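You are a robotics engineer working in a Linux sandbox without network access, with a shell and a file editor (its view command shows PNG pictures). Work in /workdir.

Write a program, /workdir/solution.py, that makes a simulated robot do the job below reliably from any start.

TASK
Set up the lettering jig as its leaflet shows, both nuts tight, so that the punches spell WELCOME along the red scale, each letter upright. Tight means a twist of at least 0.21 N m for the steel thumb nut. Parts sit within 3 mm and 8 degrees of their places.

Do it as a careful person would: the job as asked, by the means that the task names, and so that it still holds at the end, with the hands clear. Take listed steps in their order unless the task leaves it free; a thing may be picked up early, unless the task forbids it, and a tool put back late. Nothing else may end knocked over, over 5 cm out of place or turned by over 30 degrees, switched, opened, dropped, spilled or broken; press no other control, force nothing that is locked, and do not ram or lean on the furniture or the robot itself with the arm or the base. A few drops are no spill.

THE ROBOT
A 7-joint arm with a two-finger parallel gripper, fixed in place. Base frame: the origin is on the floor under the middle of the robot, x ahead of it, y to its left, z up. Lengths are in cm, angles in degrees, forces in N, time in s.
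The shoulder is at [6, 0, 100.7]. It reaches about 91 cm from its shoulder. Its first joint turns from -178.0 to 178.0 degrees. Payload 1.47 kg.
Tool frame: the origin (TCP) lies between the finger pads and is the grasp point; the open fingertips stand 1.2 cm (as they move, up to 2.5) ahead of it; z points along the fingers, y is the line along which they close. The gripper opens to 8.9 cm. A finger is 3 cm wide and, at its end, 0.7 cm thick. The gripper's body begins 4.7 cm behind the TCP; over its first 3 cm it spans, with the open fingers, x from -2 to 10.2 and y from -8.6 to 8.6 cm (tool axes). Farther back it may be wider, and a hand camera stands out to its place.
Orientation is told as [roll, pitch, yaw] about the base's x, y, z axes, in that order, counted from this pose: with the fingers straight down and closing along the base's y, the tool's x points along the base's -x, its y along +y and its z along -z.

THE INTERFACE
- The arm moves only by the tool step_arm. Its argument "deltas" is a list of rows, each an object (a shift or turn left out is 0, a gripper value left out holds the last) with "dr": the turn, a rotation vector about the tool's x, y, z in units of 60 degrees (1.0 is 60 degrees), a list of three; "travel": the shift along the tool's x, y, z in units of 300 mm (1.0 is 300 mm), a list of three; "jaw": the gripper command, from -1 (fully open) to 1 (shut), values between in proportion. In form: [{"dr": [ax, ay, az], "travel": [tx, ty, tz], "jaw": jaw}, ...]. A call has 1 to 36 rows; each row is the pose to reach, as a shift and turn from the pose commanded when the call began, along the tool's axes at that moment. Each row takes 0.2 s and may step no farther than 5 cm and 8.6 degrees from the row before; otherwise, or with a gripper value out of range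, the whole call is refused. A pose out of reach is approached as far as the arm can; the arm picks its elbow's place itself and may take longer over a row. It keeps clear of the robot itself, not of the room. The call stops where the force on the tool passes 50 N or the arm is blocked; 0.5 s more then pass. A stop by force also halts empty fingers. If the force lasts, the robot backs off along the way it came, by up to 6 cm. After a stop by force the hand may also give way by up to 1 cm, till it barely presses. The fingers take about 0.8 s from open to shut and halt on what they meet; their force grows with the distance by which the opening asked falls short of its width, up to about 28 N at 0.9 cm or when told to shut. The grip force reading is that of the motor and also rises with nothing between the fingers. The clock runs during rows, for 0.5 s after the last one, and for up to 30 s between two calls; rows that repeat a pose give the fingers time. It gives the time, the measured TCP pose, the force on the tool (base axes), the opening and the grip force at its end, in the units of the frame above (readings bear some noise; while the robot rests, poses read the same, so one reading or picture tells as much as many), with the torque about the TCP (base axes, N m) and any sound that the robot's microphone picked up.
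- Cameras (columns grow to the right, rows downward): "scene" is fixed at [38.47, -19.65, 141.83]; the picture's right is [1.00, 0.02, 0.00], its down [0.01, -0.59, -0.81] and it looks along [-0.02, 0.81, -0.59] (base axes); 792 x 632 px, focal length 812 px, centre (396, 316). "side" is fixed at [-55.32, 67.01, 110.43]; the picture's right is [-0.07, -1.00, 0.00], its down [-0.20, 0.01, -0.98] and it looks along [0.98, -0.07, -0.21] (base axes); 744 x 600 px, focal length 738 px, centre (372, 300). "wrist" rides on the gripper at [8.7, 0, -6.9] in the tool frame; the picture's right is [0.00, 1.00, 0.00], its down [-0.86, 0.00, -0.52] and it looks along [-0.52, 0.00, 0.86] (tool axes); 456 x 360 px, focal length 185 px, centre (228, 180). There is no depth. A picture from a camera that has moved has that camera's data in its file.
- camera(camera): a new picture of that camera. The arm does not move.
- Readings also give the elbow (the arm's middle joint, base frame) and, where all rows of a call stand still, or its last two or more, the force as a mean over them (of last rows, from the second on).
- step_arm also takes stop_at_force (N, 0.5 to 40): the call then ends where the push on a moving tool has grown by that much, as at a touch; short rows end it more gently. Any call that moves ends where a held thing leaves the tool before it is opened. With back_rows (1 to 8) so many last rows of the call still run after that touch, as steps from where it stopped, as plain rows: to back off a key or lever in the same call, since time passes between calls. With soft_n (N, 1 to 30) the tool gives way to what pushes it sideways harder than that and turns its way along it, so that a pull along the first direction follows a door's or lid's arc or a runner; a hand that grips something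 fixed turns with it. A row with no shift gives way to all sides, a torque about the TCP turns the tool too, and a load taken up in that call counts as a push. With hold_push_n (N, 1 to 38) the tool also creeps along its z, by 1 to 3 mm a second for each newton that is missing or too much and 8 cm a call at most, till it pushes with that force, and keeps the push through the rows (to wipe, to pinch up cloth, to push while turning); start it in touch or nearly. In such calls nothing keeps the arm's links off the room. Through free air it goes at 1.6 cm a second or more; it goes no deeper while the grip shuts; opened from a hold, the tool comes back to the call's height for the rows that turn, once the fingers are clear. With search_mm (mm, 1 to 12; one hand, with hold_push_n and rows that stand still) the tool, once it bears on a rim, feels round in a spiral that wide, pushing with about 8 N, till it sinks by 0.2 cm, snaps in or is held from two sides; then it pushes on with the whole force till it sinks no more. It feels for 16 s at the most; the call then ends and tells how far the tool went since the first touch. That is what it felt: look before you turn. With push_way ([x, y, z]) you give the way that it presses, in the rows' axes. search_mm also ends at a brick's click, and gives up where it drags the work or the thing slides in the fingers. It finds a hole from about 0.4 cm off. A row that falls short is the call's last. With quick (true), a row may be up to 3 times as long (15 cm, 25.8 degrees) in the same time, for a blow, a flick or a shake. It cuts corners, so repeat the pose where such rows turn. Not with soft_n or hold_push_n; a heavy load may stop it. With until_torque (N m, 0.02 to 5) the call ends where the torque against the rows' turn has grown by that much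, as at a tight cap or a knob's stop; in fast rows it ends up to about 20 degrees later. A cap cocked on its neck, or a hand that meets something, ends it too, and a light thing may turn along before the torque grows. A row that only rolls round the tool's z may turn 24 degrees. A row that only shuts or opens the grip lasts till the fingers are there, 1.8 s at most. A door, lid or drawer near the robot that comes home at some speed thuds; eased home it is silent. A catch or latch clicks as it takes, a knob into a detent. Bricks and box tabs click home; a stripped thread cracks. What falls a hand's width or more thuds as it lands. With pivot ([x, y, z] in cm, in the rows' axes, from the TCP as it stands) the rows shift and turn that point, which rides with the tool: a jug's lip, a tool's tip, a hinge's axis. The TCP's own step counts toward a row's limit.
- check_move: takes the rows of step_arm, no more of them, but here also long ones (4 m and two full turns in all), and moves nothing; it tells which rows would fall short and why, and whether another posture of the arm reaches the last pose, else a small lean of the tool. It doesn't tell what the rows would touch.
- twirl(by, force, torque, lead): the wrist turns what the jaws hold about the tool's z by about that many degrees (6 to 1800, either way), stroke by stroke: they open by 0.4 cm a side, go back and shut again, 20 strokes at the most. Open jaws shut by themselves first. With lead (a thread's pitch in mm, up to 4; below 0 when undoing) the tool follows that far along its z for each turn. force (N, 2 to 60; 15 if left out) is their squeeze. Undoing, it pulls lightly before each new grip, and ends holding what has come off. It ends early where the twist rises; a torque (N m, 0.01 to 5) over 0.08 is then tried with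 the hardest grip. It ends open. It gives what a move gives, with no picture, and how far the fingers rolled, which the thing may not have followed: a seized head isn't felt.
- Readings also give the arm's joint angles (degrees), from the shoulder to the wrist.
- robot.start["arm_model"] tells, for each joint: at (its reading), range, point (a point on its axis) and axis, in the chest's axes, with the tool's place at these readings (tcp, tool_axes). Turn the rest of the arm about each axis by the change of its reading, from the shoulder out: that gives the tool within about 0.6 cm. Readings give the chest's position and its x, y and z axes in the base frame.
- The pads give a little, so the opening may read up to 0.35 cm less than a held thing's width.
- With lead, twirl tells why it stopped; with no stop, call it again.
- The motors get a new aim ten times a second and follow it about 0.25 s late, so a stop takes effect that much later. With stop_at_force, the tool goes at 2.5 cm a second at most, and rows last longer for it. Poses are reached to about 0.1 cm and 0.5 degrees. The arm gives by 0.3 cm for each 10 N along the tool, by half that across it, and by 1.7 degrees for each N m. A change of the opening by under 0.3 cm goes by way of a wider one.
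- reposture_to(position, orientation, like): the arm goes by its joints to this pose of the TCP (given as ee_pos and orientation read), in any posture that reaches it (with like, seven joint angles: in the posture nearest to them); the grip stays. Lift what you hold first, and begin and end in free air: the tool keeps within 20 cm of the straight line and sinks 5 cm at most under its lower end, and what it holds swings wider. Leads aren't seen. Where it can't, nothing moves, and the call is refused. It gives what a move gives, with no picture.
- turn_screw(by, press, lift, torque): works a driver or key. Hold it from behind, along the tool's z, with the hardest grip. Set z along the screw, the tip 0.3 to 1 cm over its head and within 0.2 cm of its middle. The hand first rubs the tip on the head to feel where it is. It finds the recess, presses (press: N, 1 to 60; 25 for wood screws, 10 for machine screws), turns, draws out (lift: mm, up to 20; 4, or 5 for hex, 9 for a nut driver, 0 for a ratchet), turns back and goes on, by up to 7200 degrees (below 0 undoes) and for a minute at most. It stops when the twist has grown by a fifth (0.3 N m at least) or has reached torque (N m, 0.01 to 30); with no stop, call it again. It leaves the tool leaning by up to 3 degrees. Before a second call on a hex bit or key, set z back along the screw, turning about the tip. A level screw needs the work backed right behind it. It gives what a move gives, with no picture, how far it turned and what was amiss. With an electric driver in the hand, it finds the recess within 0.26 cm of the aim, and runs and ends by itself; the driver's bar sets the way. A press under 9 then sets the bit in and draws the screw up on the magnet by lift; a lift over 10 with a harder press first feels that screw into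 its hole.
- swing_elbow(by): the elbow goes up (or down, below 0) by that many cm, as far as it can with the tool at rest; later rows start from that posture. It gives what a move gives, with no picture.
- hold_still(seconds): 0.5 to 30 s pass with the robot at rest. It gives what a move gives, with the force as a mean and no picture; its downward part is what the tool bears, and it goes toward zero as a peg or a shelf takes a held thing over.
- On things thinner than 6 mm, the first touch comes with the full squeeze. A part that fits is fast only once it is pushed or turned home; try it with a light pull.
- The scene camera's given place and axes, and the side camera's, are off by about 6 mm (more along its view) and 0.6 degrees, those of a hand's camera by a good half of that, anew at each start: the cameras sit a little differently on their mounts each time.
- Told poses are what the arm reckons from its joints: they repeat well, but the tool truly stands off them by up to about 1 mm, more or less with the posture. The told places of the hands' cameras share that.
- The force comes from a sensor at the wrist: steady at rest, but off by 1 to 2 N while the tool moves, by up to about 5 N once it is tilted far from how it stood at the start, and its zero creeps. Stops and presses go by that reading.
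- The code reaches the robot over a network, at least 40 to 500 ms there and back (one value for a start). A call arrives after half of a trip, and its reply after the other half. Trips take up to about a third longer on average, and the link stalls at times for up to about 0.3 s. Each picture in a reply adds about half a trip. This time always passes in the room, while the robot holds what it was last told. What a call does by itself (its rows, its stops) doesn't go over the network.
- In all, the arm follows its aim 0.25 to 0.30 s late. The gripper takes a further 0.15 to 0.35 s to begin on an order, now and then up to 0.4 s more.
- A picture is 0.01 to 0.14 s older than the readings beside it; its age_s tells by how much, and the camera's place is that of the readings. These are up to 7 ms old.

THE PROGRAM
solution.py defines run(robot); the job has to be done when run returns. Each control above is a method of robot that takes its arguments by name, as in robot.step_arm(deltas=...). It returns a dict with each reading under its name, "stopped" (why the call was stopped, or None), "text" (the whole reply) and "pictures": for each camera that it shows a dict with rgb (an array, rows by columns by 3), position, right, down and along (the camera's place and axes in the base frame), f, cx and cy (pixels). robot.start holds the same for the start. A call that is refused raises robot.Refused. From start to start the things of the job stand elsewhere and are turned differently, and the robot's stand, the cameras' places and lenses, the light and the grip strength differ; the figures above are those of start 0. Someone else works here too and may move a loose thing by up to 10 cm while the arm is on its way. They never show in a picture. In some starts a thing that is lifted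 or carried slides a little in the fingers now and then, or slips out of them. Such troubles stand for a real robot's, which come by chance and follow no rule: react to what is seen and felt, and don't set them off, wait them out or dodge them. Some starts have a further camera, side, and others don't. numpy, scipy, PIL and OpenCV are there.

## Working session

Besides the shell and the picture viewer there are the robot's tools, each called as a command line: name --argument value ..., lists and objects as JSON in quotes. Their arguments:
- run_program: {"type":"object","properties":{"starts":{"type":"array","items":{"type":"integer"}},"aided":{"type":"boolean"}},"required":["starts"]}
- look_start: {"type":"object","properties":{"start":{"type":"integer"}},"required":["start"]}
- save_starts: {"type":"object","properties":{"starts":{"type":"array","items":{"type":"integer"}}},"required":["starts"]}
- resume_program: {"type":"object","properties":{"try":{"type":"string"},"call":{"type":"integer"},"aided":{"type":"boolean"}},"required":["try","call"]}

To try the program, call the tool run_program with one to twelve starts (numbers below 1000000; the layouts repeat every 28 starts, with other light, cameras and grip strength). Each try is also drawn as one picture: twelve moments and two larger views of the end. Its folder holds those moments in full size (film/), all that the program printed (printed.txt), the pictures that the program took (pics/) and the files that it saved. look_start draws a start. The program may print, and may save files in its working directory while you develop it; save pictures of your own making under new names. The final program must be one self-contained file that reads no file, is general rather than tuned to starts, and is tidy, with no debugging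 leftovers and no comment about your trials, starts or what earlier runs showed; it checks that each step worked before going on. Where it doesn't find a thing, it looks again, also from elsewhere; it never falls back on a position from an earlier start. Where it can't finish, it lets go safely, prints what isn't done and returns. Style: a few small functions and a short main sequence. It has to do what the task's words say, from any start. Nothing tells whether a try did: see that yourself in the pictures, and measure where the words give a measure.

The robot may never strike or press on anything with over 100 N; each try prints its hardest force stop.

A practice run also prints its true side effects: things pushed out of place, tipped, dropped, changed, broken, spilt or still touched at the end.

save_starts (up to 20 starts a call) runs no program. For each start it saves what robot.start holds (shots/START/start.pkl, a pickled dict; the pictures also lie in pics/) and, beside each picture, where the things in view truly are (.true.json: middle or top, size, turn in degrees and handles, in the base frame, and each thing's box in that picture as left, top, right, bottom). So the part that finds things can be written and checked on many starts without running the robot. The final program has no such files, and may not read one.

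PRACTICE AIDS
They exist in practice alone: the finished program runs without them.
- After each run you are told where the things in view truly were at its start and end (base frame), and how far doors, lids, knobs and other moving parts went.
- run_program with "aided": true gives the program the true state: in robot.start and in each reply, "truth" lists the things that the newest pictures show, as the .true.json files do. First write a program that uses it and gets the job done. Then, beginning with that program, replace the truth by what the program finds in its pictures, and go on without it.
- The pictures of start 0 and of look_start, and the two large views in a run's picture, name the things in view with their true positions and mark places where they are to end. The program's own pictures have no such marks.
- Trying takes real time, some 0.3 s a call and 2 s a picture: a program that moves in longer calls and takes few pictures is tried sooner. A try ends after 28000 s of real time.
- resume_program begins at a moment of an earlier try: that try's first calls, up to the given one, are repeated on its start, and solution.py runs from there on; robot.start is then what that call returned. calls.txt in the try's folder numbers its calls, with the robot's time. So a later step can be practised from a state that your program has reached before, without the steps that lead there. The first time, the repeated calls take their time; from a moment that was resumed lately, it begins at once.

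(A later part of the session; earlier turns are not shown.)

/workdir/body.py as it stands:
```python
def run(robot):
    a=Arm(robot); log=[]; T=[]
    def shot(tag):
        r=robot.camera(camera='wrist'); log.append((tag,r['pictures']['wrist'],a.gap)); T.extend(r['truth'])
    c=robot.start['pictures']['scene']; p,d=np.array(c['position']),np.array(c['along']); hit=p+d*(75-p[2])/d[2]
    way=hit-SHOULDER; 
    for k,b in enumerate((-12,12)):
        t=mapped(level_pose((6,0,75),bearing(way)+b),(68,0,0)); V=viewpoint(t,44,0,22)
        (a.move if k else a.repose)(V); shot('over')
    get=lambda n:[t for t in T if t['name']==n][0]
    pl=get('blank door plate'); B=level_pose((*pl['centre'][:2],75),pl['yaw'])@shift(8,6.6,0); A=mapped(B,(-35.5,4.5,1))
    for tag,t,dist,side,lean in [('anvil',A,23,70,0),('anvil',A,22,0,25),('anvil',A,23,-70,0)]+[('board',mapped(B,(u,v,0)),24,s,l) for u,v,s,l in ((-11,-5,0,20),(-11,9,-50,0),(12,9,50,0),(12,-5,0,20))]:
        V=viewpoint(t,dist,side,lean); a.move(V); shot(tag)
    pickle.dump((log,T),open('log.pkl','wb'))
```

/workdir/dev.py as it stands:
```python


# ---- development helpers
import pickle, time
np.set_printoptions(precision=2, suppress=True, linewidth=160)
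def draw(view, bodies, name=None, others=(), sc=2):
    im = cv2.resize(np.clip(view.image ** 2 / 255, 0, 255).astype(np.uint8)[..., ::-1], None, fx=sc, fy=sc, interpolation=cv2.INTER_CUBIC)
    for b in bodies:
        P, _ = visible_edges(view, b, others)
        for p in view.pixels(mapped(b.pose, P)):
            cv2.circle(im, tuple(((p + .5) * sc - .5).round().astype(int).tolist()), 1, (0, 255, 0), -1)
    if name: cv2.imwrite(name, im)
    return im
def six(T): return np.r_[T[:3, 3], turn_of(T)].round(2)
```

run_program --starts '[30,31,33,36,39,40,42,43,44,45]' --aided true

```text
start 30: the program ran to its end; ended at 29 s after 18 calls; force stops 0; side effects: none; picture: runs/022_start30/film.png
truly, at the start (base frame, cm): blank door plate middle [30.8, 41.7, 75.9], turned -45.0 degrees; blue guide bar middle [39.0, 42.6, 76.6], turned 117.0 degrees; black spacer middle [34.4, 27.8, 74.7], turned -112.0 degrees; black spacer middle [45.1, 26.9, 75.5], turned 30.0 degrees; green letter punch middle [36.6, 55.0, 78.4], turned -45.0 degrees; red letter punch middle [39.8, 51.9, 78.4], turned -45.0 degrees; red letter punch middle [42.9, 48.8, 78.4], turned -45.0 degrees; yellow letter punch middle [46.0, 45.7, 78.4], turned -45.0 degrees; purple letter punch middle [49.1, 42.6, 78.4], turned -45.0 degrees; orange letter punch middle [55.4, 36.4, 78.4], turned -45.0 degrees; blue letter punch middle [58.5, 33.4, 78.4], turned -45.0 degrees; steel thumb nut middle [50.3, 29.7, 75.4], turned -136.0 degrees; steel thumb nut middle [18.6, 44.9, 74.6], turned -153.0 degrees; pink letter punch middle [52.3, 39.5, 78.4], turned -45.0 degrees; punch board middle [41.1, 40.7, 75.5], turned -45.0 degrees; bag of polishing chalk middle [61.7, 45.2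, 74.7]
truly, at the end (base frame, cm): blank door plate middle [30.8, 41.7, 75.9], turned -45.0 degrees; blue guide bar middle [39.0, 42.6, 76.6], turned 117.0 degrees; black spacer middle [34.4, 27.8, 74.7], turned -112.0 degrees; black spacer middle [45.1, 26.9, 75.5], turned 30.0 degrees; green letter punch middle [36.6, 55.0, 78.4], turned -45.0 degrees; red letter punch middle [39.8, 51.9, 78.4], turned -45.0 degrees; red letter punch middle [42.9, 48.8, 78.4], turned -45.0 degrees; yellow letter punch middle [46.0, 45.7, 78.4], turned -45.0 degrees; purple letter punch middle [49.1, 42.6, 78.4], turned -45.0 degrees; orange letter punch middle [55.4, 36.4, 78.4], turned -45.0 degrees; blue letter punch middle [58.5, 33.4, 78.4], turned -45.0 degrees; steel thumb nut middle [50.3, 29.7, 75.4], turned -136.0 degrees; steel thumb nut middle [18.6, 44.9, 74.6], turned -153.0 degrees; pink letter punch middle [52.3, 39.5, 78.4], turned -45.0 degrees; punch board middle [41.1, 40.7, 75.5], turned -45.0 degrees; bag of polishing chalk middle [61.7, 45.2, 74.7]

start 31: the program ran to its end; ended at 30 s after 18 calls; force stops 0; side effects: none; picture: runs/022_start31/film.png
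truly, at the start (base frame, cm): blank door plate middle [44.6, 34.9, 75.9], turned -45.0 degrees; blue guide bar middle [39.4, 34.2, 75.3], turned -45.0 degrees; black spacer middle [59.1, 33.5, 75.5], turned 101.0 degrees; black spacer middle [58.4, 27.6, 75.5], turned 27.0 degrees; green letter punch middle [50.4, 48.3, 78.4], turned -45.0 degrees; red letter punch middle [53.6, 45.2, 78.4], turned -45.0 degrees; red letter punch middle [56.7, 42.1, 78.4], turned -45.0 degrees; yellow letter punch middle [59.8, 39.0, 78.4], turned -45.0 degrees; purple letter punch middle [62.9, 35.9, 78.4], turned -45.0 degrees; orange letter punch middle [69.2, 29.7, 78.4], turned -45.0 degrees; blue letter punch middle [72.3, 26.6, 78.4], turned -45.0 degrees; steel thumb nut middle [53.8, 38.6, 75.4], turned -46.0 degrees; steel thumb nut middle [60.8, 15.2, 75.4], turned -59.0 degrees; punch board middle [54.9, 34.0, 75.5], turned -45.0 degrees
truly, at the end (base frame, cm): blank door plate middle [44.6, 34.9, 75.9], turned -45.0 degrees; blue guide bar middle [39.4, 34.2, 75.3], turned -45.0 degrees; black spacer middle [59.1, 33.5, 75.5], turned 101.0 degrees; black spacer middle [58.4, 27.6, 75.5], turned 27.0 degrees; green letter punch middle [50.4, 48.3, 78.4], turned -45.0 degrees; red letter punch middle [53.6, 45.2, 78.4], turned -45.0 degrees; red letter punch middle [56.7, 42.1, 78.4], turned -45.0 degrees; yellow letter punch middle [59.8, 39.0, 78.4], turned -45.0 degrees; purple letter punch middle [62.9, 35.9, 78.4], turned -45.0 degrees; orange letter punch middle [69.2, 29.7, 78.4], turned -45.0 degrees; blue letter punch middle [72.3, 26.6, 78.4], turned -45.0 degrees; steel thumb nut middle [53.8, 38.6, 75.4], turned -46.0 degrees; steel thumb nut middle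 [60.8, 15.2, 75.4], turned -59.0 degrees; pink letter punch middle [66.1, 32.8, 78.4], turned -45.0 degrees; punch board middle [54.9, 34.0, 75.5], turned -45.0 degrees; bag of polishing chalk middle [75.9, 38.1, 74.7]

start 33: the program ran to its end; ended at 26 s after 18 calls; force stops 0; side effects: none; picture: runs/022_start33/film.png
truly, at the start (base frame, cm): blank door plate middle [32.8, 30.0, 75.9], turned -45.0 degrees; blue guide bar middle [30.7, 24.8, 74.8], turned -43.0 degrees; black spacer middle [48.1, 19.7, 75.5], turned -171.0 degrees; black spacer middle [38.2, 33.5, 75.5], turned 170.0 degrees; green letter punch middle [38.7, 43.3, 78.4], turned -45.0 degrees; red letter punch middle [41.8, 40.2, 78.4], turned -45.0 degrees; red letter punch middle [45.0, 37.1, 78.4], turned -45.0 degrees; yellow letter punch middle [48.1, 34.0, 78.4], turned -45.0 degrees; purple letter punch middle [51.2, 30.9, 78.4], turned -45.0 degrees; orange letter punch middle [57.4, 24.6, 78.4], turned -45.0 degrees; blue letter punch middle [60.5, 21.5, 78.4], turned -45.0 degrees; steel thumb nut middle [43.9, 44.9, 74.7], turned -50.0 degrees; steel thumb nut middle [40.3, 17.0, 74.8], turned -111.0 degrees; pink letter punch middle [54.3, 27.7, 78.4], turned -45.0 degrees; punch board middle [43.1, 29.0, 75.5], turned -45.0 degrees; white letter punch middle [35.6, 46.4, 78.4], turned -45.0 degrees
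truly, at the end (base frame, cm): blank door plate middle [32.8, 30.0, 75.9], turned -45.0 degrees; blue guide bar middle [30.7, 24.8, 74.8], turned -43.0 degrees; black spacer middle [48.1, 19.7, 75.5], turned -171.0 degrees; black spacer middle [38.2, 33.5, 75.5], turned 170.0 degrees; green letter punch middle [38.7, 43.3, 78.4], turned -45.0 degrees; red letter punch middle [41.8, 40.2, 78.4], turned -45.0 degrees; red letter punch middle [45.0, 37.1, 78.4], turned -45.0 degrees; yellow letter punch middle [48.1, 34.0, 78.4], turned -45.0 degrees; purple letter punch middle [51.2, 30.9, 78.4], turned -45.0 degrees; orange letter punch middle [57.4, 24.6, 78.4], turned -45.0 degrees; blue letter punch middle [60.5, 21.5, 78.4], turned -45.0 degrees; steel thumb nut middle [43.9, 44.9, 74.7], turned -50.0 degrees; steel thumb nut middle [40.3, 17.0, 74.8], turned -111.0 degrees; pink letter punch middle [54.3, 27.7, 78.4], turned -45.0 degrees; punch board middle [43.1, 29.0, 75.5], turned -45.0 degrees; white letter punch middle [35.6, 46.4, 78.4], turned -45.0 degrees

start 36: the program ran to its end; ended at 29 s after 18 calls; force stops 0; side effects: none; picture: runs/022_start36/film.png
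truly, at the start (base frame, cm): blank door plate middle [39.9, 30.0, 75.9], turned -45.0 degrees; blue guide bar middle [44.5, 34.6, 76.6], turned -45.0 degrees; black spacer middle [59.7, 12.7, 75.5], turned -179.0 degrees; black spacer middle [44.3, 19.0, 74.7], turned 137.0 degrees; green letter punch middle [45.8, 43.3, 78.4], turned -45.0 degrees; red letter punch middle [48.9, 40.2, 78.4], turned -45.0 degrees; red letter punch middle [52.0, 37.1, 78.4], turned -45.0 degrees; yellow letter punch middle [55.2, 33.9, 78.4], turned -45.0 degrees; purple letter punch middle [58.3, 30.8, 78.4], turned -45.0 degrees; orange letter punch middle [64.5, 24.6, 78.4], turned -45.0 degrees; blue letter punch middle [67.6, 21.5, 78.4], turned -45.0 degrees; steel thumb nut middle [52.1, 41.8, 75.0], turned -48.0 degrees; steel thumb nut middle [51.3, 10.4, 74.6], turned -130.0 degrees; punch board middle [50.2, 29.0, 75.5], turned -45.0 degrees; pink letter punch middle [61.4, 27.7, 78.4], turned -45.0 degrees; white letter punch middle [42.7, 46.4, 78.4], turned -45.0 degrees
truly, at the end (base frame, cm): blank door plate middle [39.9, 30.0, 75.9], turned -45.0 degrees; blue guide bar middle [44.5, 34.6, 76.6], turned -45.0 degrees; black spacer middle [59.7, 12.7, 75.5], turned -179.0 degrees; black spacer middle [44.3, 19.0, 74.7], turned 137.0 degrees; green letter punch middle [45.8, 43.3, 78.4], turned -45.0 degrees; red letter punch middle [48.9, 40.2, 78.4], turned -45.0 degrees; red letter punch middle [52.0, 37.1, 78.4], turned -45.0 degrees; yellow letter punch middle [55.2, 33.9, 78.4], turned -45.0 degrees; purple letter punch middle [58.3, 30.8, 78.4], turned -45.0 degrees; orange letter punch middle [64.5, 24.6, 78.4], turned -45.0 degrees; blue letter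 punch middle [67.6, 21.5, 78.4], turned -45.0 degrees; steel thumb nut middle [52.1, 41.8, 75.0], turned -48.0 degrees; steel thumb nut middle [51.3, 10.4, 74.6], turned -130.0 degrees; pink letter punch middle [61.4, 27.7, 78.4], turned -45.0 degrees; punch board middle [50.2, 29.0, 75.5], turned -45.0 degrees; white letter punch middle [42.7, 46.4, 78.4], turned -45.0 degrees

start 39: the program ran to its end; ended at 31 s after 18 calls; force stops 0; side effects: none; picture: runs/022_start39/film.png
truly, at the start (base frame, cm): blank door plate middle [32.8, 37.1, 75.9], turned -45.0 degrees; blue guide bar middle [37.5, 41.7, 76.6], turned -45.0 degrees; black spacer middle [49.6, 21.0, 75.5], turned -56.0 degrees; black spacer middle [49.0, 34.3, 75.5], turned 121.0 degrees; green letter punch middle [38.7, 50.4, 78.4], turned -45.0 degrees; red letter punch middle [41.8, 47.3, 78.4], turned -45.0 degrees; red letter punch middle [45.0, 44.1, 78.4], turned -45.0 degrees; yellow letter punch middle [48.1, 41.0, 78.4], turned -45.0 degrees; purple letter punch middle [51.2, 37.9, 78.4], turned -45.0 degrees; orange letter punch middle [57.4, 31.7, 78.4], turned -45.0 degrees; blue letter punch middle [60.5, 28.6, 78.4], turned -45.0 degrees; steel thumb nut middle [48.4, 46.5, 74.6], turned 8.0 degrees; steel thumb nut middle [41.8, 20.3, 74.6], turned -169.0 degrees; pink letter punch middle [54.3, 34.8, 78.4], turned -45.0 degrees; punch board middle [43.1, 36.1, 75.5], turned -45.0 degrees; white letter punch middle [35.6, 53.5, 78.4], turned -45.0 degrees
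truly, at the end (base frame, cm): blank door plate middle [32.8, 37.1, 75.9], turned -45.0 degrees; blue guide bar middle [37.5, 41.7, 76.6], turned -45.0 degrees; black spacer middle [49.6, 21.0, 75.5], turned -56.0 degrees; black spacer middle [49.0, 34.3, 75.5], turned 121.0 degrees; green letter punch middle [38.7, 50.4, 78.4], turned -45.0 degrees; red letter punch middle [41.8, 47.3, 78.4], turned -45.0 degrees; red letter punch middle [45.0, 44.1, 78.4], turned -45.0 degrees; yellow letter punch middle [48.1, 41.0, 78.4], turned -45.0 degrees; purple letter punch middle [51.2, 37.9, 78.4], turned -45.0 degrees; orange letter punch middle [57.4, 31.7, 78.4], turned -45.0 degrees; blue letter punch middle [60.5, 28.6, 78.4], turned -45.0 degrees; steel thumb nut middle [48.4, 46.5, 74.6], turned 8.0 degrees; steel thumb nut middle [41.8, 20.3, 74.6], turned -169.0 degrees; pink letter punch middle [54.3, 34.8, 78.4], turned -45.0 degrees; punch board middle [43.1, 36.1, 75.5], turned -45.0 degrees; bag of polishing chalk middle [65.3, 41.7, 74.7]

start 40: the program ran to its end; ended at 28 s after 18 calls; force stops 0; side effects: none; picture: runs/022_start40/film.png
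truly, at the start (base frame, cm): blank door plate middle [31.4, 37.3, 75.9], turned -44.0 degrees; blue guide bar middle [35.9, 42.1, 76.6], turned -44.0 degrees; black spacer middle [53.5, 44.1, 74.7], turned -59.0 degrees; black spacer middle [45.8, 21.4, 75.5], turned 74.0 degrees; green letter punch middle [37.0, 50.7, 78.4], turned -44.0 degrees; red letter punch middle [40.2, 47.7, 78.4], turned -44.0 degrees; red letter punch middle [43.4, 44.6, 78.4], turned -44.0 degrees; yellow letter punch middle [46.6, 41.6, 78.4], turned -44.0 degrees; purple letter punch middle [49.7, 38.6, 78.4], turned -44.0 degrees; orange letter punch middle [56.1, 32.5, 78.4], turned -44.0 degrees; blue letter punch middle [59.3, 29.5, 78.4], turned -44.0 degrees; steel thumb nut middle [42.8, 26.2, 75.4], turned 139.0 degrees; steel thumb nut middle [49.0, 17.7, 75.4], turned 85.0 degrees; pink letter punch middle [52.9, 35.5, 78.4], turned -44.0 degrees; punch board middle [41.7, 36.5, 75.5], turned -44.0 degrees; bag of polishing chalk middle [65.3, 41.7, 74.7]
truly, at the end (base frame, cm): blank door plate middle [31.4, 37.3, 75.9], turned -44.0 degrees; blue guide bar middle [35.9, 42.1, 76.6], turned -44.0 degrees; black spacer middle [53.5, 44.1, 74.7], turned -59.0 degrees; black spacer middle [45.8, 21.4, 75.5], turned 74.0 degrees; green letter punch middle [37.0, 50.7, 78.4], turned -44.0 degrees; red letter punch middle [40.2, 47.7, 78.4], turned -44.0 degrees; red letter punch middle [43.4, 44.6, 78.4], turned -44.0 degrees; yellow letter punch middle [46.6, 41.6, 78.4], turned -44.0 degrees; purple letter punch middle [49.7, 38.6, 78.4], turned -44.0 degrees; orange letter punch middle [56.1, 32.5, 78.4], turned -44.0 degrees; blue letter punch middle [59.3, 29.5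, 78.4], turned -44.0 degrees; steel thumb nut middle [42.8, 26.2, 75.4], turned 139.0 degrees; steel thumb nut middle [49.0, 17.7, 75.4], turned 85.0 degrees; pink letter punch middle [52.9, 35.5, 78.4], turned -44.0 degrees; punch board middle [41.7, 36.5, 75.5], turned -44.0 degrees; white letter punch middle [33.8, 53.7, 78.4], turned -44.0 degrees

start 42: the program ran to its end; ended at 28 s after 18 calls; force stops 0; side effects: none; picture: runs/022_start42/film.png
truly, at the start (base frame, cm): blank door plate middle [36.3, 26.5, 75.9], turned -45.0 degrees; blue guide bar middle [38.9, 32.4, 76.6], turned 126.0 degrees; black spacer middle [48.0, 41.4, 75.1], turned -148.0 degrees; black spacer middle [50.1, 5.3, 74.7], turned 172.0 degrees; green letter punch middle [42.3, 39.8, 78.4], turned -45.0 degrees; red letter punch middle [45.4, 36.6, 78.4], turned -45.0 degrees; red letter punch middle [48.5, 33.5, 78.4], turned -45.0 degrees; yellow letter punch middle [51.6, 30.4, 78.4], turned -45.0 degrees; purple letter punch middle [54.7, 27.3, 78.4], turned -45.0 degrees; orange letter punch middle [60.9, 21.1, 78.4], turned -45.0 degrees; blue letter punch middle [64.1, 18.0, 78.4], turned -45.0 degrees; steel thumb nut middle [45.6, 9.8, 74.6], turned -109.0 degrees; steel thumb nut middle [48.0, 15.1, 75.4], turned 22.0 degrees
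truly, at the end (base frame, cm): blank door plate middle [36.3, 26.5, 75.9], turned -45.0 degrees; blue guide bar middle [38.9, 32.4, 76.6], turned 126.0 degrees; black spacer middle [48.0, 41.4, 75.1], turned -148.0 degrees; black spacer middle [50.1, 5.3, 74.7], turned 172.0 degrees; green letter punch middle [42.3, 39.8, 78.4], turned -45.0 degrees; red letter punch middle [45.4, 36.6, 78.4], turned -45.0 degrees; red letter punch middle [48.5, 33.5, 78.4], turned -45.0 degrees; yellow letter punch middle [51.6, 30.4, 78.4], turned -45.0 degrees; purple letter punch middle [54.7, 27.3, 78.4], turned -45.0 degrees; orange letter punch middle [60.9, 21.1, 78.4], turned -45.0 degrees; blue letter punch middle [64.1, 18.0, 78.4], turned -45.0 degrees; steel thumb nut middle [45.6, 9.8, 74.6], turned -109.0 degrees; steel thumb nut middle [48.0, 15.1, 75.4], turned 22.0 degrees; pink letter punch middle [57.8, 24.2, 78.4], turned -45.0 degrees; punch board middle [46.7, 25.5, 75.5], turned -45.0 degrees; white letter punch middle [39.2, 42.9, 78.4], turned -45.0 degrees

start 43: the program ran to its end; ended at 25 s after 18 calls; force stops 0; side effects: none; picture: runs/022_start43/film.png
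truly, at the start (base frame, cm): blank door plate middle [36.3, 33.5, 75.9], turned -45.0 degrees; blue guide bar middle [46.9, 37.1, 76.1], turned -45.0 degrees; black spacer middle [49.3, 27.7, 75.5], turned 149.0 degrees; black spacer middle [59.4, 35.9, 74.7], turned 60.0 degrees; green letter punch middle [42.3, 46.8, 78.4], turned -45.0 degrees; red letter punch middle [45.4, 43.7, 78.4], turned -45.0 degrees; red letter punch middle [48.5, 40.6, 78.4], turned -45.0 degrees; yellow letter punch middle [51.6, 37.5, 78.4], turned -45.0 degrees; purple letter punch middle [54.7, 34.4, 78.4], turned -45.0 degrees; orange letter punch middle [60.9, 28.2, 78.4], turned -45.0 degrees; blue letter punch middle [64.1, 25.1, 78.4], turned -45.0 degrees; steel thumb nut middle [51.8, 42.9, 74.6], turned -114.0 degrees; steel thumb nut middle [48.3, 13.4, 74.6], turned -41.0 degrees; white letter punch middle [39.2, 49.9, 78.4], turned -45.0 degrees; punch board middle [46.7, 32.5, 75.5], turned -45.0 degrees; pink letter punch middle [57.8, 31.3, 78.4], turned -45.0 degrees
truly, at the end (base frame, cm): blank door plate middle [36.3, 33.5, 75.9], turned -45.0 degrees; blue guide bar middle [46.9, 37.1, 76.1], turned -45.0 degrees; black spacer middle [49.3, 27.7, 75.5], turned 149.0 degrees; black spacer middle [59.4, 35.9, 74.7], turned 60.0 degrees; green letter punch middle [42.3, 46.8, 78.4], turned -45.0 degrees; red letter punch middle [45.4, 43.7, 78.4], turned -45.0 degrees; red letter punch middle [48.5, 40.6, 78.4], turned -45.0 degrees; yellow letter punch middle [51.6, 37.5, 78.4], turned -45.0 degrees; purple letter punch middle [54.7, 34.4, 78.4], turned -45.0 degrees; orange letter punch middle [60.9, 28.2, 78.4], turned -45.0 degrees; blue letter punch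 middle [64.1, 25.1, 78.4], turned -45.0 degrees; steel thumb nut middle [51.8, 42.9, 74.6], turned -114.0 degrees; steel thumb nut middle [48.3, 13.4, 74.6], turned -41.0 degrees; pink letter punch middle [57.8, 31.3, 78.4], turned -45.0 degrees; punch board middle [46.7, 32.5, 75.5], turned -45.0 degrees; white letter punch middle [39.2, 49.9, 78.4], turned -45.0 degrees

start 44: the program ran to its end; ended at 25 s after 18 calls; force stops 0; side effects: none; picture: runs/022_start44/film.png
truly, at the start (base frame, cm): blank door plate middle [43.4, 33.5, 75.9], turned -45.0 degrees; blue guide bar middle [48.1, 38.2, 76.6], turned -45.0 degrees; black spacer middle [66.1, 36.7, 74.7], turned 0.0 degrees; black spacer middle [63.7, 20.5, 75.5], turned 150.0 degrees; green letter punch middle [49.3, 46.8, 78.4], turned -45.0 degrees; red letter punch middle [52.4, 43.7, 78.4], turned -45.0 degrees; red letter punch middle [55.6, 40.6, 78.4], turned -45.0 degrees; yellow letter punch middle [58.7, 37.5, 78.4], turned -45.0 degrees; purple letter punch middle [61.8, 34.4, 78.4], turned -45.0 degrees; orange letter punch middle [68.0, 28.2, 78.4], turned -45.0 degrees; blue letter punch middle [71.1, 25.1, 78.4], turned -45.0 degrees; steel thumb nut middle [59.1, 44.7, 75.1], turned -141.0 degrees; steel thumb nut middle [60.0, 27.5, 75.4], turned -96.0 degrees; punch board middle [53.7, 32.5, 75.5], turned -45.0 degrees; pink letter punch middle [64.9, 31.3, 78.4], turned -45.0 degrees
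truly, at the end (base frame, cm): blank door plate middle [43.4, 33.5, 75.9], turned -45.0 degrees; blue guide bar middle [48.1, 38.2, 76.6], turned -45.0 degrees; black spacer middle [66.1, 36.7, 74.7], turned 0.0 degrees; black spacer middle [63.7, 20.5, 75.5], turned 150.0 degrees; green letter punch middle [49.3, 46.8, 78.4], turned -45.0 degrees; red letter punch middle [52.4, 43.7, 78.4], turned -45.0 degrees; red letter punch middle [55.6, 40.6, 78.4], turned -45.0 degrees; yellow letter punch middle [58.7, 37.5, 78.4], turned -45.0 degrees; purple letter punch middle [61.8, 34.4, 78.4], turned -45.0 degrees; orange letter punch middle [68.0, 28.2, 78.4], turned -45.0 degrees; blue letter punch middle [71.1, 25.1, 78.4], turned -45.0 degrees; steel thumb nut middle [59.1, 44.7, 75.1], turned -141.0 degrees; steel thumb nut middle [60.0, 27.5, 75.4], turned -96.0 degrees; pink letter punch middle [64.9, 31.3, 78.4], turned -45.0 degrees; punch board middle [53.7, 32.5, 75.5], turned -45.0 degrees; white letter punch middle [46.2, 49.9, 78.4], turned -45.0 degrees

start 45: the program ran to its end; ended at 31 s after 18 calls; force stops 0; side effects: none; picture: runs/022_start45/film.png
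truly, at the start (base frame, cm): blank door plate middle [39.9, 30.0, 75.9], turned -45.0 degrees; blue guide bar middle [44.5, 34.7, 76.6], turned -45.0 degrees; black spacer middle [33.1, 30.6, 74.7], turned -130.0 degrees; black spacer middle [56.1, 12.0, 75.5], turned -69.0 degrees; green letter punch middle [45.8, 43.3, 78.4], turned -45.0 degrees; red letter punch middle [48.9, 40.2, 78.4], turned -45.0 degrees; red letter punch middle [52.0, 37.1, 78.4], turned -45.0 degrees; yellow letter punch middle [55.1, 34.0, 78.4], turned -45.0 degrees; purple letter punch middle [58.3, 30.9, 78.4], turned -45.0 degrees; orange letter punch middle [64.5, 24.6, 78.4], turned -45.0 degrees; blue letter punch middle [67.6, 21.5, 78.4], turned -45.0 degrees; steel thumb nut middle [55.8, 40.2, 74.7], turned -173.0 degrees; steel thumb nut middle [49.3, 18.8, 75.4], turned 96.0 degrees
truly, at the end (base frame, cm): blank door plate middle [39.9, 30.0, 75.9], turned -45.0 degrees; blue guide bar middle [44.5, 34.7, 76.6], turned -45.0 degrees; black spacer middle [33.1, 30.6, 74.7], turned -130.0 degrees; black spacer middle [56.1, 12.0, 75.5], turned -69.0 degrees; green letter punch middle [45.8, 43.3, 78.4], turned -45.0 degrees; red letter punch middle [48.9, 40.2, 78.4], turned -45.0 degrees; red letter punch middle [52.0, 37.1, 78.4], turned -45.0 degrees; yellow letter punch middle [55.1, 34.0, 78.4], turned -45.0 degrees; purple letter punch middle [58.3, 30.9, 78.4], turned -45.0 degrees; orange letter punch middle [64.5, 24.6, 78.4], turned -45.0 degrees; blue letter punch middle [67.6, 21.5, 78.4], turned -45.0 degrees; steel thumb nut middle [55.8, 40.2, 74.7], turned -173.0 degrees; steel thumb nut middle [49.3, 18.8, 75.4], turned 96.0 degrees; pink letter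 punch middle [61.4, 27.7, 78.4], turned -45.0 degrees; punch board middle [50.2, 29.0, 75.5], turned -45.0 degrees; white letter punch middle [42.7, 46.4, 78.4], turned -45.0 degrees
```

```bash
cd /workdir; ls; cat mk.sh; cat src/1_geometry.py
```

```text
__pycache__
base.py
body.py
body_insert.py
dev.py
geo.py
lib.py
mk.sh
mont.py
pics
runs
shots
solution.py
src
start0
tab.py
cd /workdir; cat src/*.py dev.py body.py > solution.py; python3 -m py_compile solution.py
"""Sets up the lettering jig: plate, spacers, guide bar, thumb nuts, then the punches of WELCOME.

Lengths are in cm, angles in degrees, forces in N. A pose is a 4 x 4 matrix in the base frame.
Every part is found by fitting its edges to pictures of the wrist camera, is measured again in
the fingers, and is set down under force watch.
"""
import itertools

import cv2
import numpy as np
from scipy.spatial.transform import Rotation

inv, norm = np.linalg.inv, np.linalg.norm
UP = np.array([0.0, 0.0, 1.0])


class Trouble(Exception):
    """A step did not work out."""


# ---------------------------------------------------------------- poses

def make_pose(axes=np.eye(3), place=(0, 0, 0)):
    pose = np.eye(4)
    pose[:3, :3], pose[:3, 3] = axes, place
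    return pose


def shift(x=0.0, y=0.0, z=0.0):
    return make_pose(place=(x, y, z))


def turn(x=0.0, y=0.0, z=0.0):
    """The turn by a rotation vector."""
    return make_pose(Rotation.from_rotvec([x, y, z], degrees=True).as_matrix())


def turn_of(pose):
    return Rotation.from_matrix(pose[:3, :3]).as_rotvec(degrees=True)


def mapped(pose, points):
    return np.asarray(points) @ pose[:3, :3].T + pose[:3, 3]


def wrapped(angle):
    return (angle + 180) % 360 - 180


def bearing(vector):
    return np.degrees(np.arctan2(vector[1], vector[0]))


def heading(pose):
    return bearing(pose[:3, 0])


def tilt(pose):
    return np.degrees(np.arccos(np.clip(pose[2, 2], -1, 1)))


def level_pose(place, yaw):
    return shift(*place) @ turn(z=yaw)


def blend(start, end, share):
    """The pose that lies this share of the way from start to end."""
    step = inv(start) @ end
    return start @ shift(*share * step[:3, 3]) @ turn(*share * turn_of(step))


# ---------------------------------------------------------------- shapes
# An edge sample is a point, its tangent and the normals of its two faces, scaled by their widths.
# A solid is a middle, three half sizes and a flag that makes it a cylinder about z.

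def line(start, end, face_a, face_b, spacing=0.6):
    start, end = np.array(start, float), np.array(end, float)
    length = norm(end - start)
    shares = np.linspace(0, 1, max(2, round(length / spacing)) + 2)[1:-1]
    return [[*(start + s * (end - start)), *(end - start) / length, *face_a, *face_b] for s in shares]


def rectangle(x, y, z, half_x, half_y, face=UP, side=0.0):
    """The outline of a level face, with side faces of that height, or of a marking on it."""
    edges = []
    for sign in (-1, 1):
        faces = [(0, sign * side, 0), (sign * side, 0, 0)] if side else [9 * face] * 2
        edges += line((x - half_x, y + sign * half_y, z), (x + half_x, y + sign * half_y, z), 9 * face, faces[0])
        edges += line((x + sign * half_x, y - half_y, z), (x + sign * half_x, y + half_y, z), 9 * face, faces[1])
    return edges


def circle(x, y, z, radius, face=UP, side=0.0, count=16):
    edges = []
    for angle in np.linspace(0, 2 * np.pi, count, endpoint=False):
        out = np.array([np.cos(angle), np.sin(angle), 0])
        edges.append([*(radius * out + (x, y, z)), *np.cross(UP, out), *9 * face, *(side * out if side else 9 * face)])
    return edges


def block(x, y, z, half_x, half_y, half_z):
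    return (rectangle(x, y, z + half_z, half_x, half_y, UP, 2 * half_z)
            + rectangle(x, y, z - half_z, half_x, half_y, -UP, 2 * half_z))


def ring(radius, bore, half_z):
    return [edge for s in (-1, 1) for edge in circle(0, 0, s * half_z, radius, s * UP, 2 * half_z, 28)
            + circle(0, 0, s * half_z, bore, s * UP, count=20)]


class Shape:
    def __init__(self, name, solids, edges):
        self.name = name
        self.solids = np.array([[*solid, 0][:7] for solid in solids], float)
        self.edges = np.array(edges, float)
        self.half = self.solids[0, 3:6]
        self.round = bool(self.solids[0, 6])

    def edges_from(self, eye):
        """The edge samples, with the outline that a round part shows to this eye."""
        if not self.round:
            return self.edges
        toward = eye * (1, 1, 0) / (norm(eye[:2]) + 1e-9)
        outline = [self.edges]
        for sign in (-1, 1) if norm(eye[:2]) > 0.3 * norm(eye) else ():
            out = self.half[0] * (sign * np.cross(UP, toward) + toward * self.half[0] / norm(eye[:2]))
            outline.append(line(out - self.half[2] * UP, out + self.half[2] * UP, 9 * toward, 9 * toward, 0.3))
        return np.vstack(outline)


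class Body:
    """A thing in the room; its origin is the middle of its first solid."""

    def __init__(self, shape, pose):
        self.shape, self.pose = shape, pose

    @property
    def place(self):
        return self.pose[:3, 3]


STUDS = (-9.4, 9.4)
STUD_TOP = 5.72
SLOTS = 2.0 * np.arange(-3, 4)
RACK_SLOTS = 4.4 * np.arange(-4, 5)
RACK_LINE = 7.0

ANVIL = Shape("anvil", [(0, 0, 0, 11.3, 3.95, 0.9)] + [(x, 0, 3.35, 0.4, 0.4, 2.45, 1) for x in STUDS],
              block(0, 0, 0, 11.29, 3.94, 0.9) + rectangle(0, -3.12, 0.9, 7.22, 0.79))
BOARD = Shape("punch board",
              [(0, 0, 0, 21, 9.5, 0.4), (0, RACK_LINE, 1.5, 19.5, 1.8, 1.1)]
              + [(x, -3.4, 0.9, 0.4, 5.5, 0.5) for x in (-14, -2)] + [(x, 0, 0.9, 0.3, 0.3, 0.5, 1) for x in (13.5, 18.5)],
              block(0, 0, 0, 21, 9.5, 0.4) + rectangle(0, RACK_LINE, 2.6, 19.5, 1.8, UP, 2.2))
PLATE = Shape("door plate", [(0, 0, 0, 10.8, 1.8, 0.15)],
              block(0, 0, 0, 10.8, 1.8, 0.15) + [e for x in STUDS for e in circle(x, 0, 0.15, 0.46)])
BAR = Shape("guide bar", [(0, 0, 0, 10.8, 1.6, 0.8)],
            block(0, 0, 0, 10.8, 1.6, 0.8) + [e for x in SLOTS for e in rectangle(x, 0, 0.8, 0.63, 0.63)]
            + [e for x in STUDS for e in rectangle(x, 0, 0.8, 0.455, 0.455)])
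SPACER = Shape("spacer", [(0, 0, 0, 1.1, 1.1, 0.7, 1)], ring(1.1, 0.44, 0.7))
NUT = Shape("thumb nut", [(0, 0, 0, 1.35, 1.35, 0.6, 1)], ring(1.31, 0.4, 0.6))
PUNCH = Shape("punch", [(0, 0, 0, 0.6, 0.6, 3.6)],
              block(0, 0, 0, 0.6, 0.6, 3.6)
              + [e for x, y in itertools.product((-0.6, 0.6), repeat=2)
                 for e in line((x, y, -3.6), (x, y, 3.6), (2 * x, 0, 0), (0, 2 * y, 0), 0.35)])


def distances(points, pose, solids):
    """How far each point is outside the nearest of the solids; below zero inside."""
    offset = np.abs(mapped(inv(pose), points)[:, None] - solids[:, :3])
    is_round = solids[:, 6] > 0
    offset[:, is_round, 0] = norm(offset[:, is_round, :2], axis=2)
    offset[:, is_round, 1] = 0
    beyond = offset - solids[:, 3:6]
    return (norm(np.maximum(beyond, 0), axis=2) + np.minimum(beyond.max(2), 0)).min(1)


def hidden(points, eye, pose, solids, grow=0.0):
    """Which points lie behind one of the solids, taken as boxes."""
    back = inv(pose)
    eye = mapped(back, eye)
    rays = (mapped(back, points) - eye)[:, None] + 1e-9
    near, far = ((solids[:, :3] + sign * (solids[:, 3:6] + grow) - eye) / rays for sign in (-1, 1))
    enter, leave = np.minimum(near, far).max(2), np.maximum(near, far).min(2)
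    return ((enter < leave) & (leave > 0) & (enter < 1 - 0.25 / norm(rays, axis=2))).any(1)


# ---------------------------------------------------------------- the robot's build

SHOULDER = np.array([6.0, 0.0, 100.7])
FINGERS_DOWN = turn(y=180)
WIDEST = 8.88
LENS = shift(8.685, 0, -6.97) @ turn(y=-31.15) @ turn(z=90)


def tip_length(gap):
    """How far the fingertips stand ahead of the tool point."""
    return np.interp(gap, [0, 1.1, 2.2, 3.3, 4.4, 6.7, WIDEST], [2.45, 2.52, 2.53, 2.5, 2.4, 1.98, 1.24])


def hand_solids(gap):
    """Boxes round the fingers, their links, the gripper's body and the camera, in the tool frame."""
    tip = tip_length(gap)
    solids = [(0, 0, -6.5, 2.1, 3.8, 1.8, 0), (-1.5, 0, -16, 6, 5.3, 8, 0), (9, 0, -8.6, 1.9, 1.9, 2.3, 0)]
    for half_x, inner, outer, start, end in ((1.53, 0, 0.7, 0, 5.5), (1.0, 0.7, 1.35, 0.85, 5.5),
                                             (1.9, 0.25, 2.6, 3.7, 7), (1.9, 1, 4.15, 5, 10)):
        solids += [(0, side * (gap + inner + outer) / 2, tip - (start + end) / 2,
                    half_x, (outer - inner) / 2, (end - start) / 2, 0) for side in (-1, 1)]
    return np.array(solids)


def spare_reach(tool):
    """By how much the arm could stretch further in this tool pose."""
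    axis = tool[:3, 2]
    way = SHOULDER - tool[:3, 3] + 24.7 * axis
    along = way @ axis
    return 64.85 - np.hypot(along, norm(way - along * axis) - 7.6)


def wrist_turn(tool):
    """How far the camera's side of the hand is turned from pointing away from the robot."""
    return wrapped(hand_heading(tool) - bearing(tool[:3, 3] - SHOULDER))


def hand_heading(tool):
    return bearing(tool[:3, 1]) + 90


def hand_pose(place, yaw, lean=0.0):
    """Fingers down with the camera toward yaw; a lean swings the fingertips that way."""
    return level_pose(place, yaw) @ turn(x=180) @ turn(y=lean)


def within_reach(tool):
    return spare_reach(tool) > 0.8 and abs(wrist_turn(tool)) < 150


def tipped(tool, pivot, angle):
    """The tool pose swung about a point, so that the wrist comes nearer to the robot."""
    frame = level_pose(pivot, bearing(pivot - SHOULDER))
    return frame @ turn(y=-angle) @ inv(frame) @ tool


def viewpoint(target, distance, side=0.0, lean=0.0):
    """A tool pose in reach that shows the target clear of the fingers, with the camera turned to a side."""
    sight = mapped(LENS, distance * np.array([0, -0.26, 0.966]))
    tool = hand_pose(target, bearing(target - SHOULDER) + side, lean) @ shift(*-sight)
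    poses = [tipped(tool, target, angle) for angle in range(0, 46, 3)]
    return next(filter(within_reach, poses), poses[-1])
```

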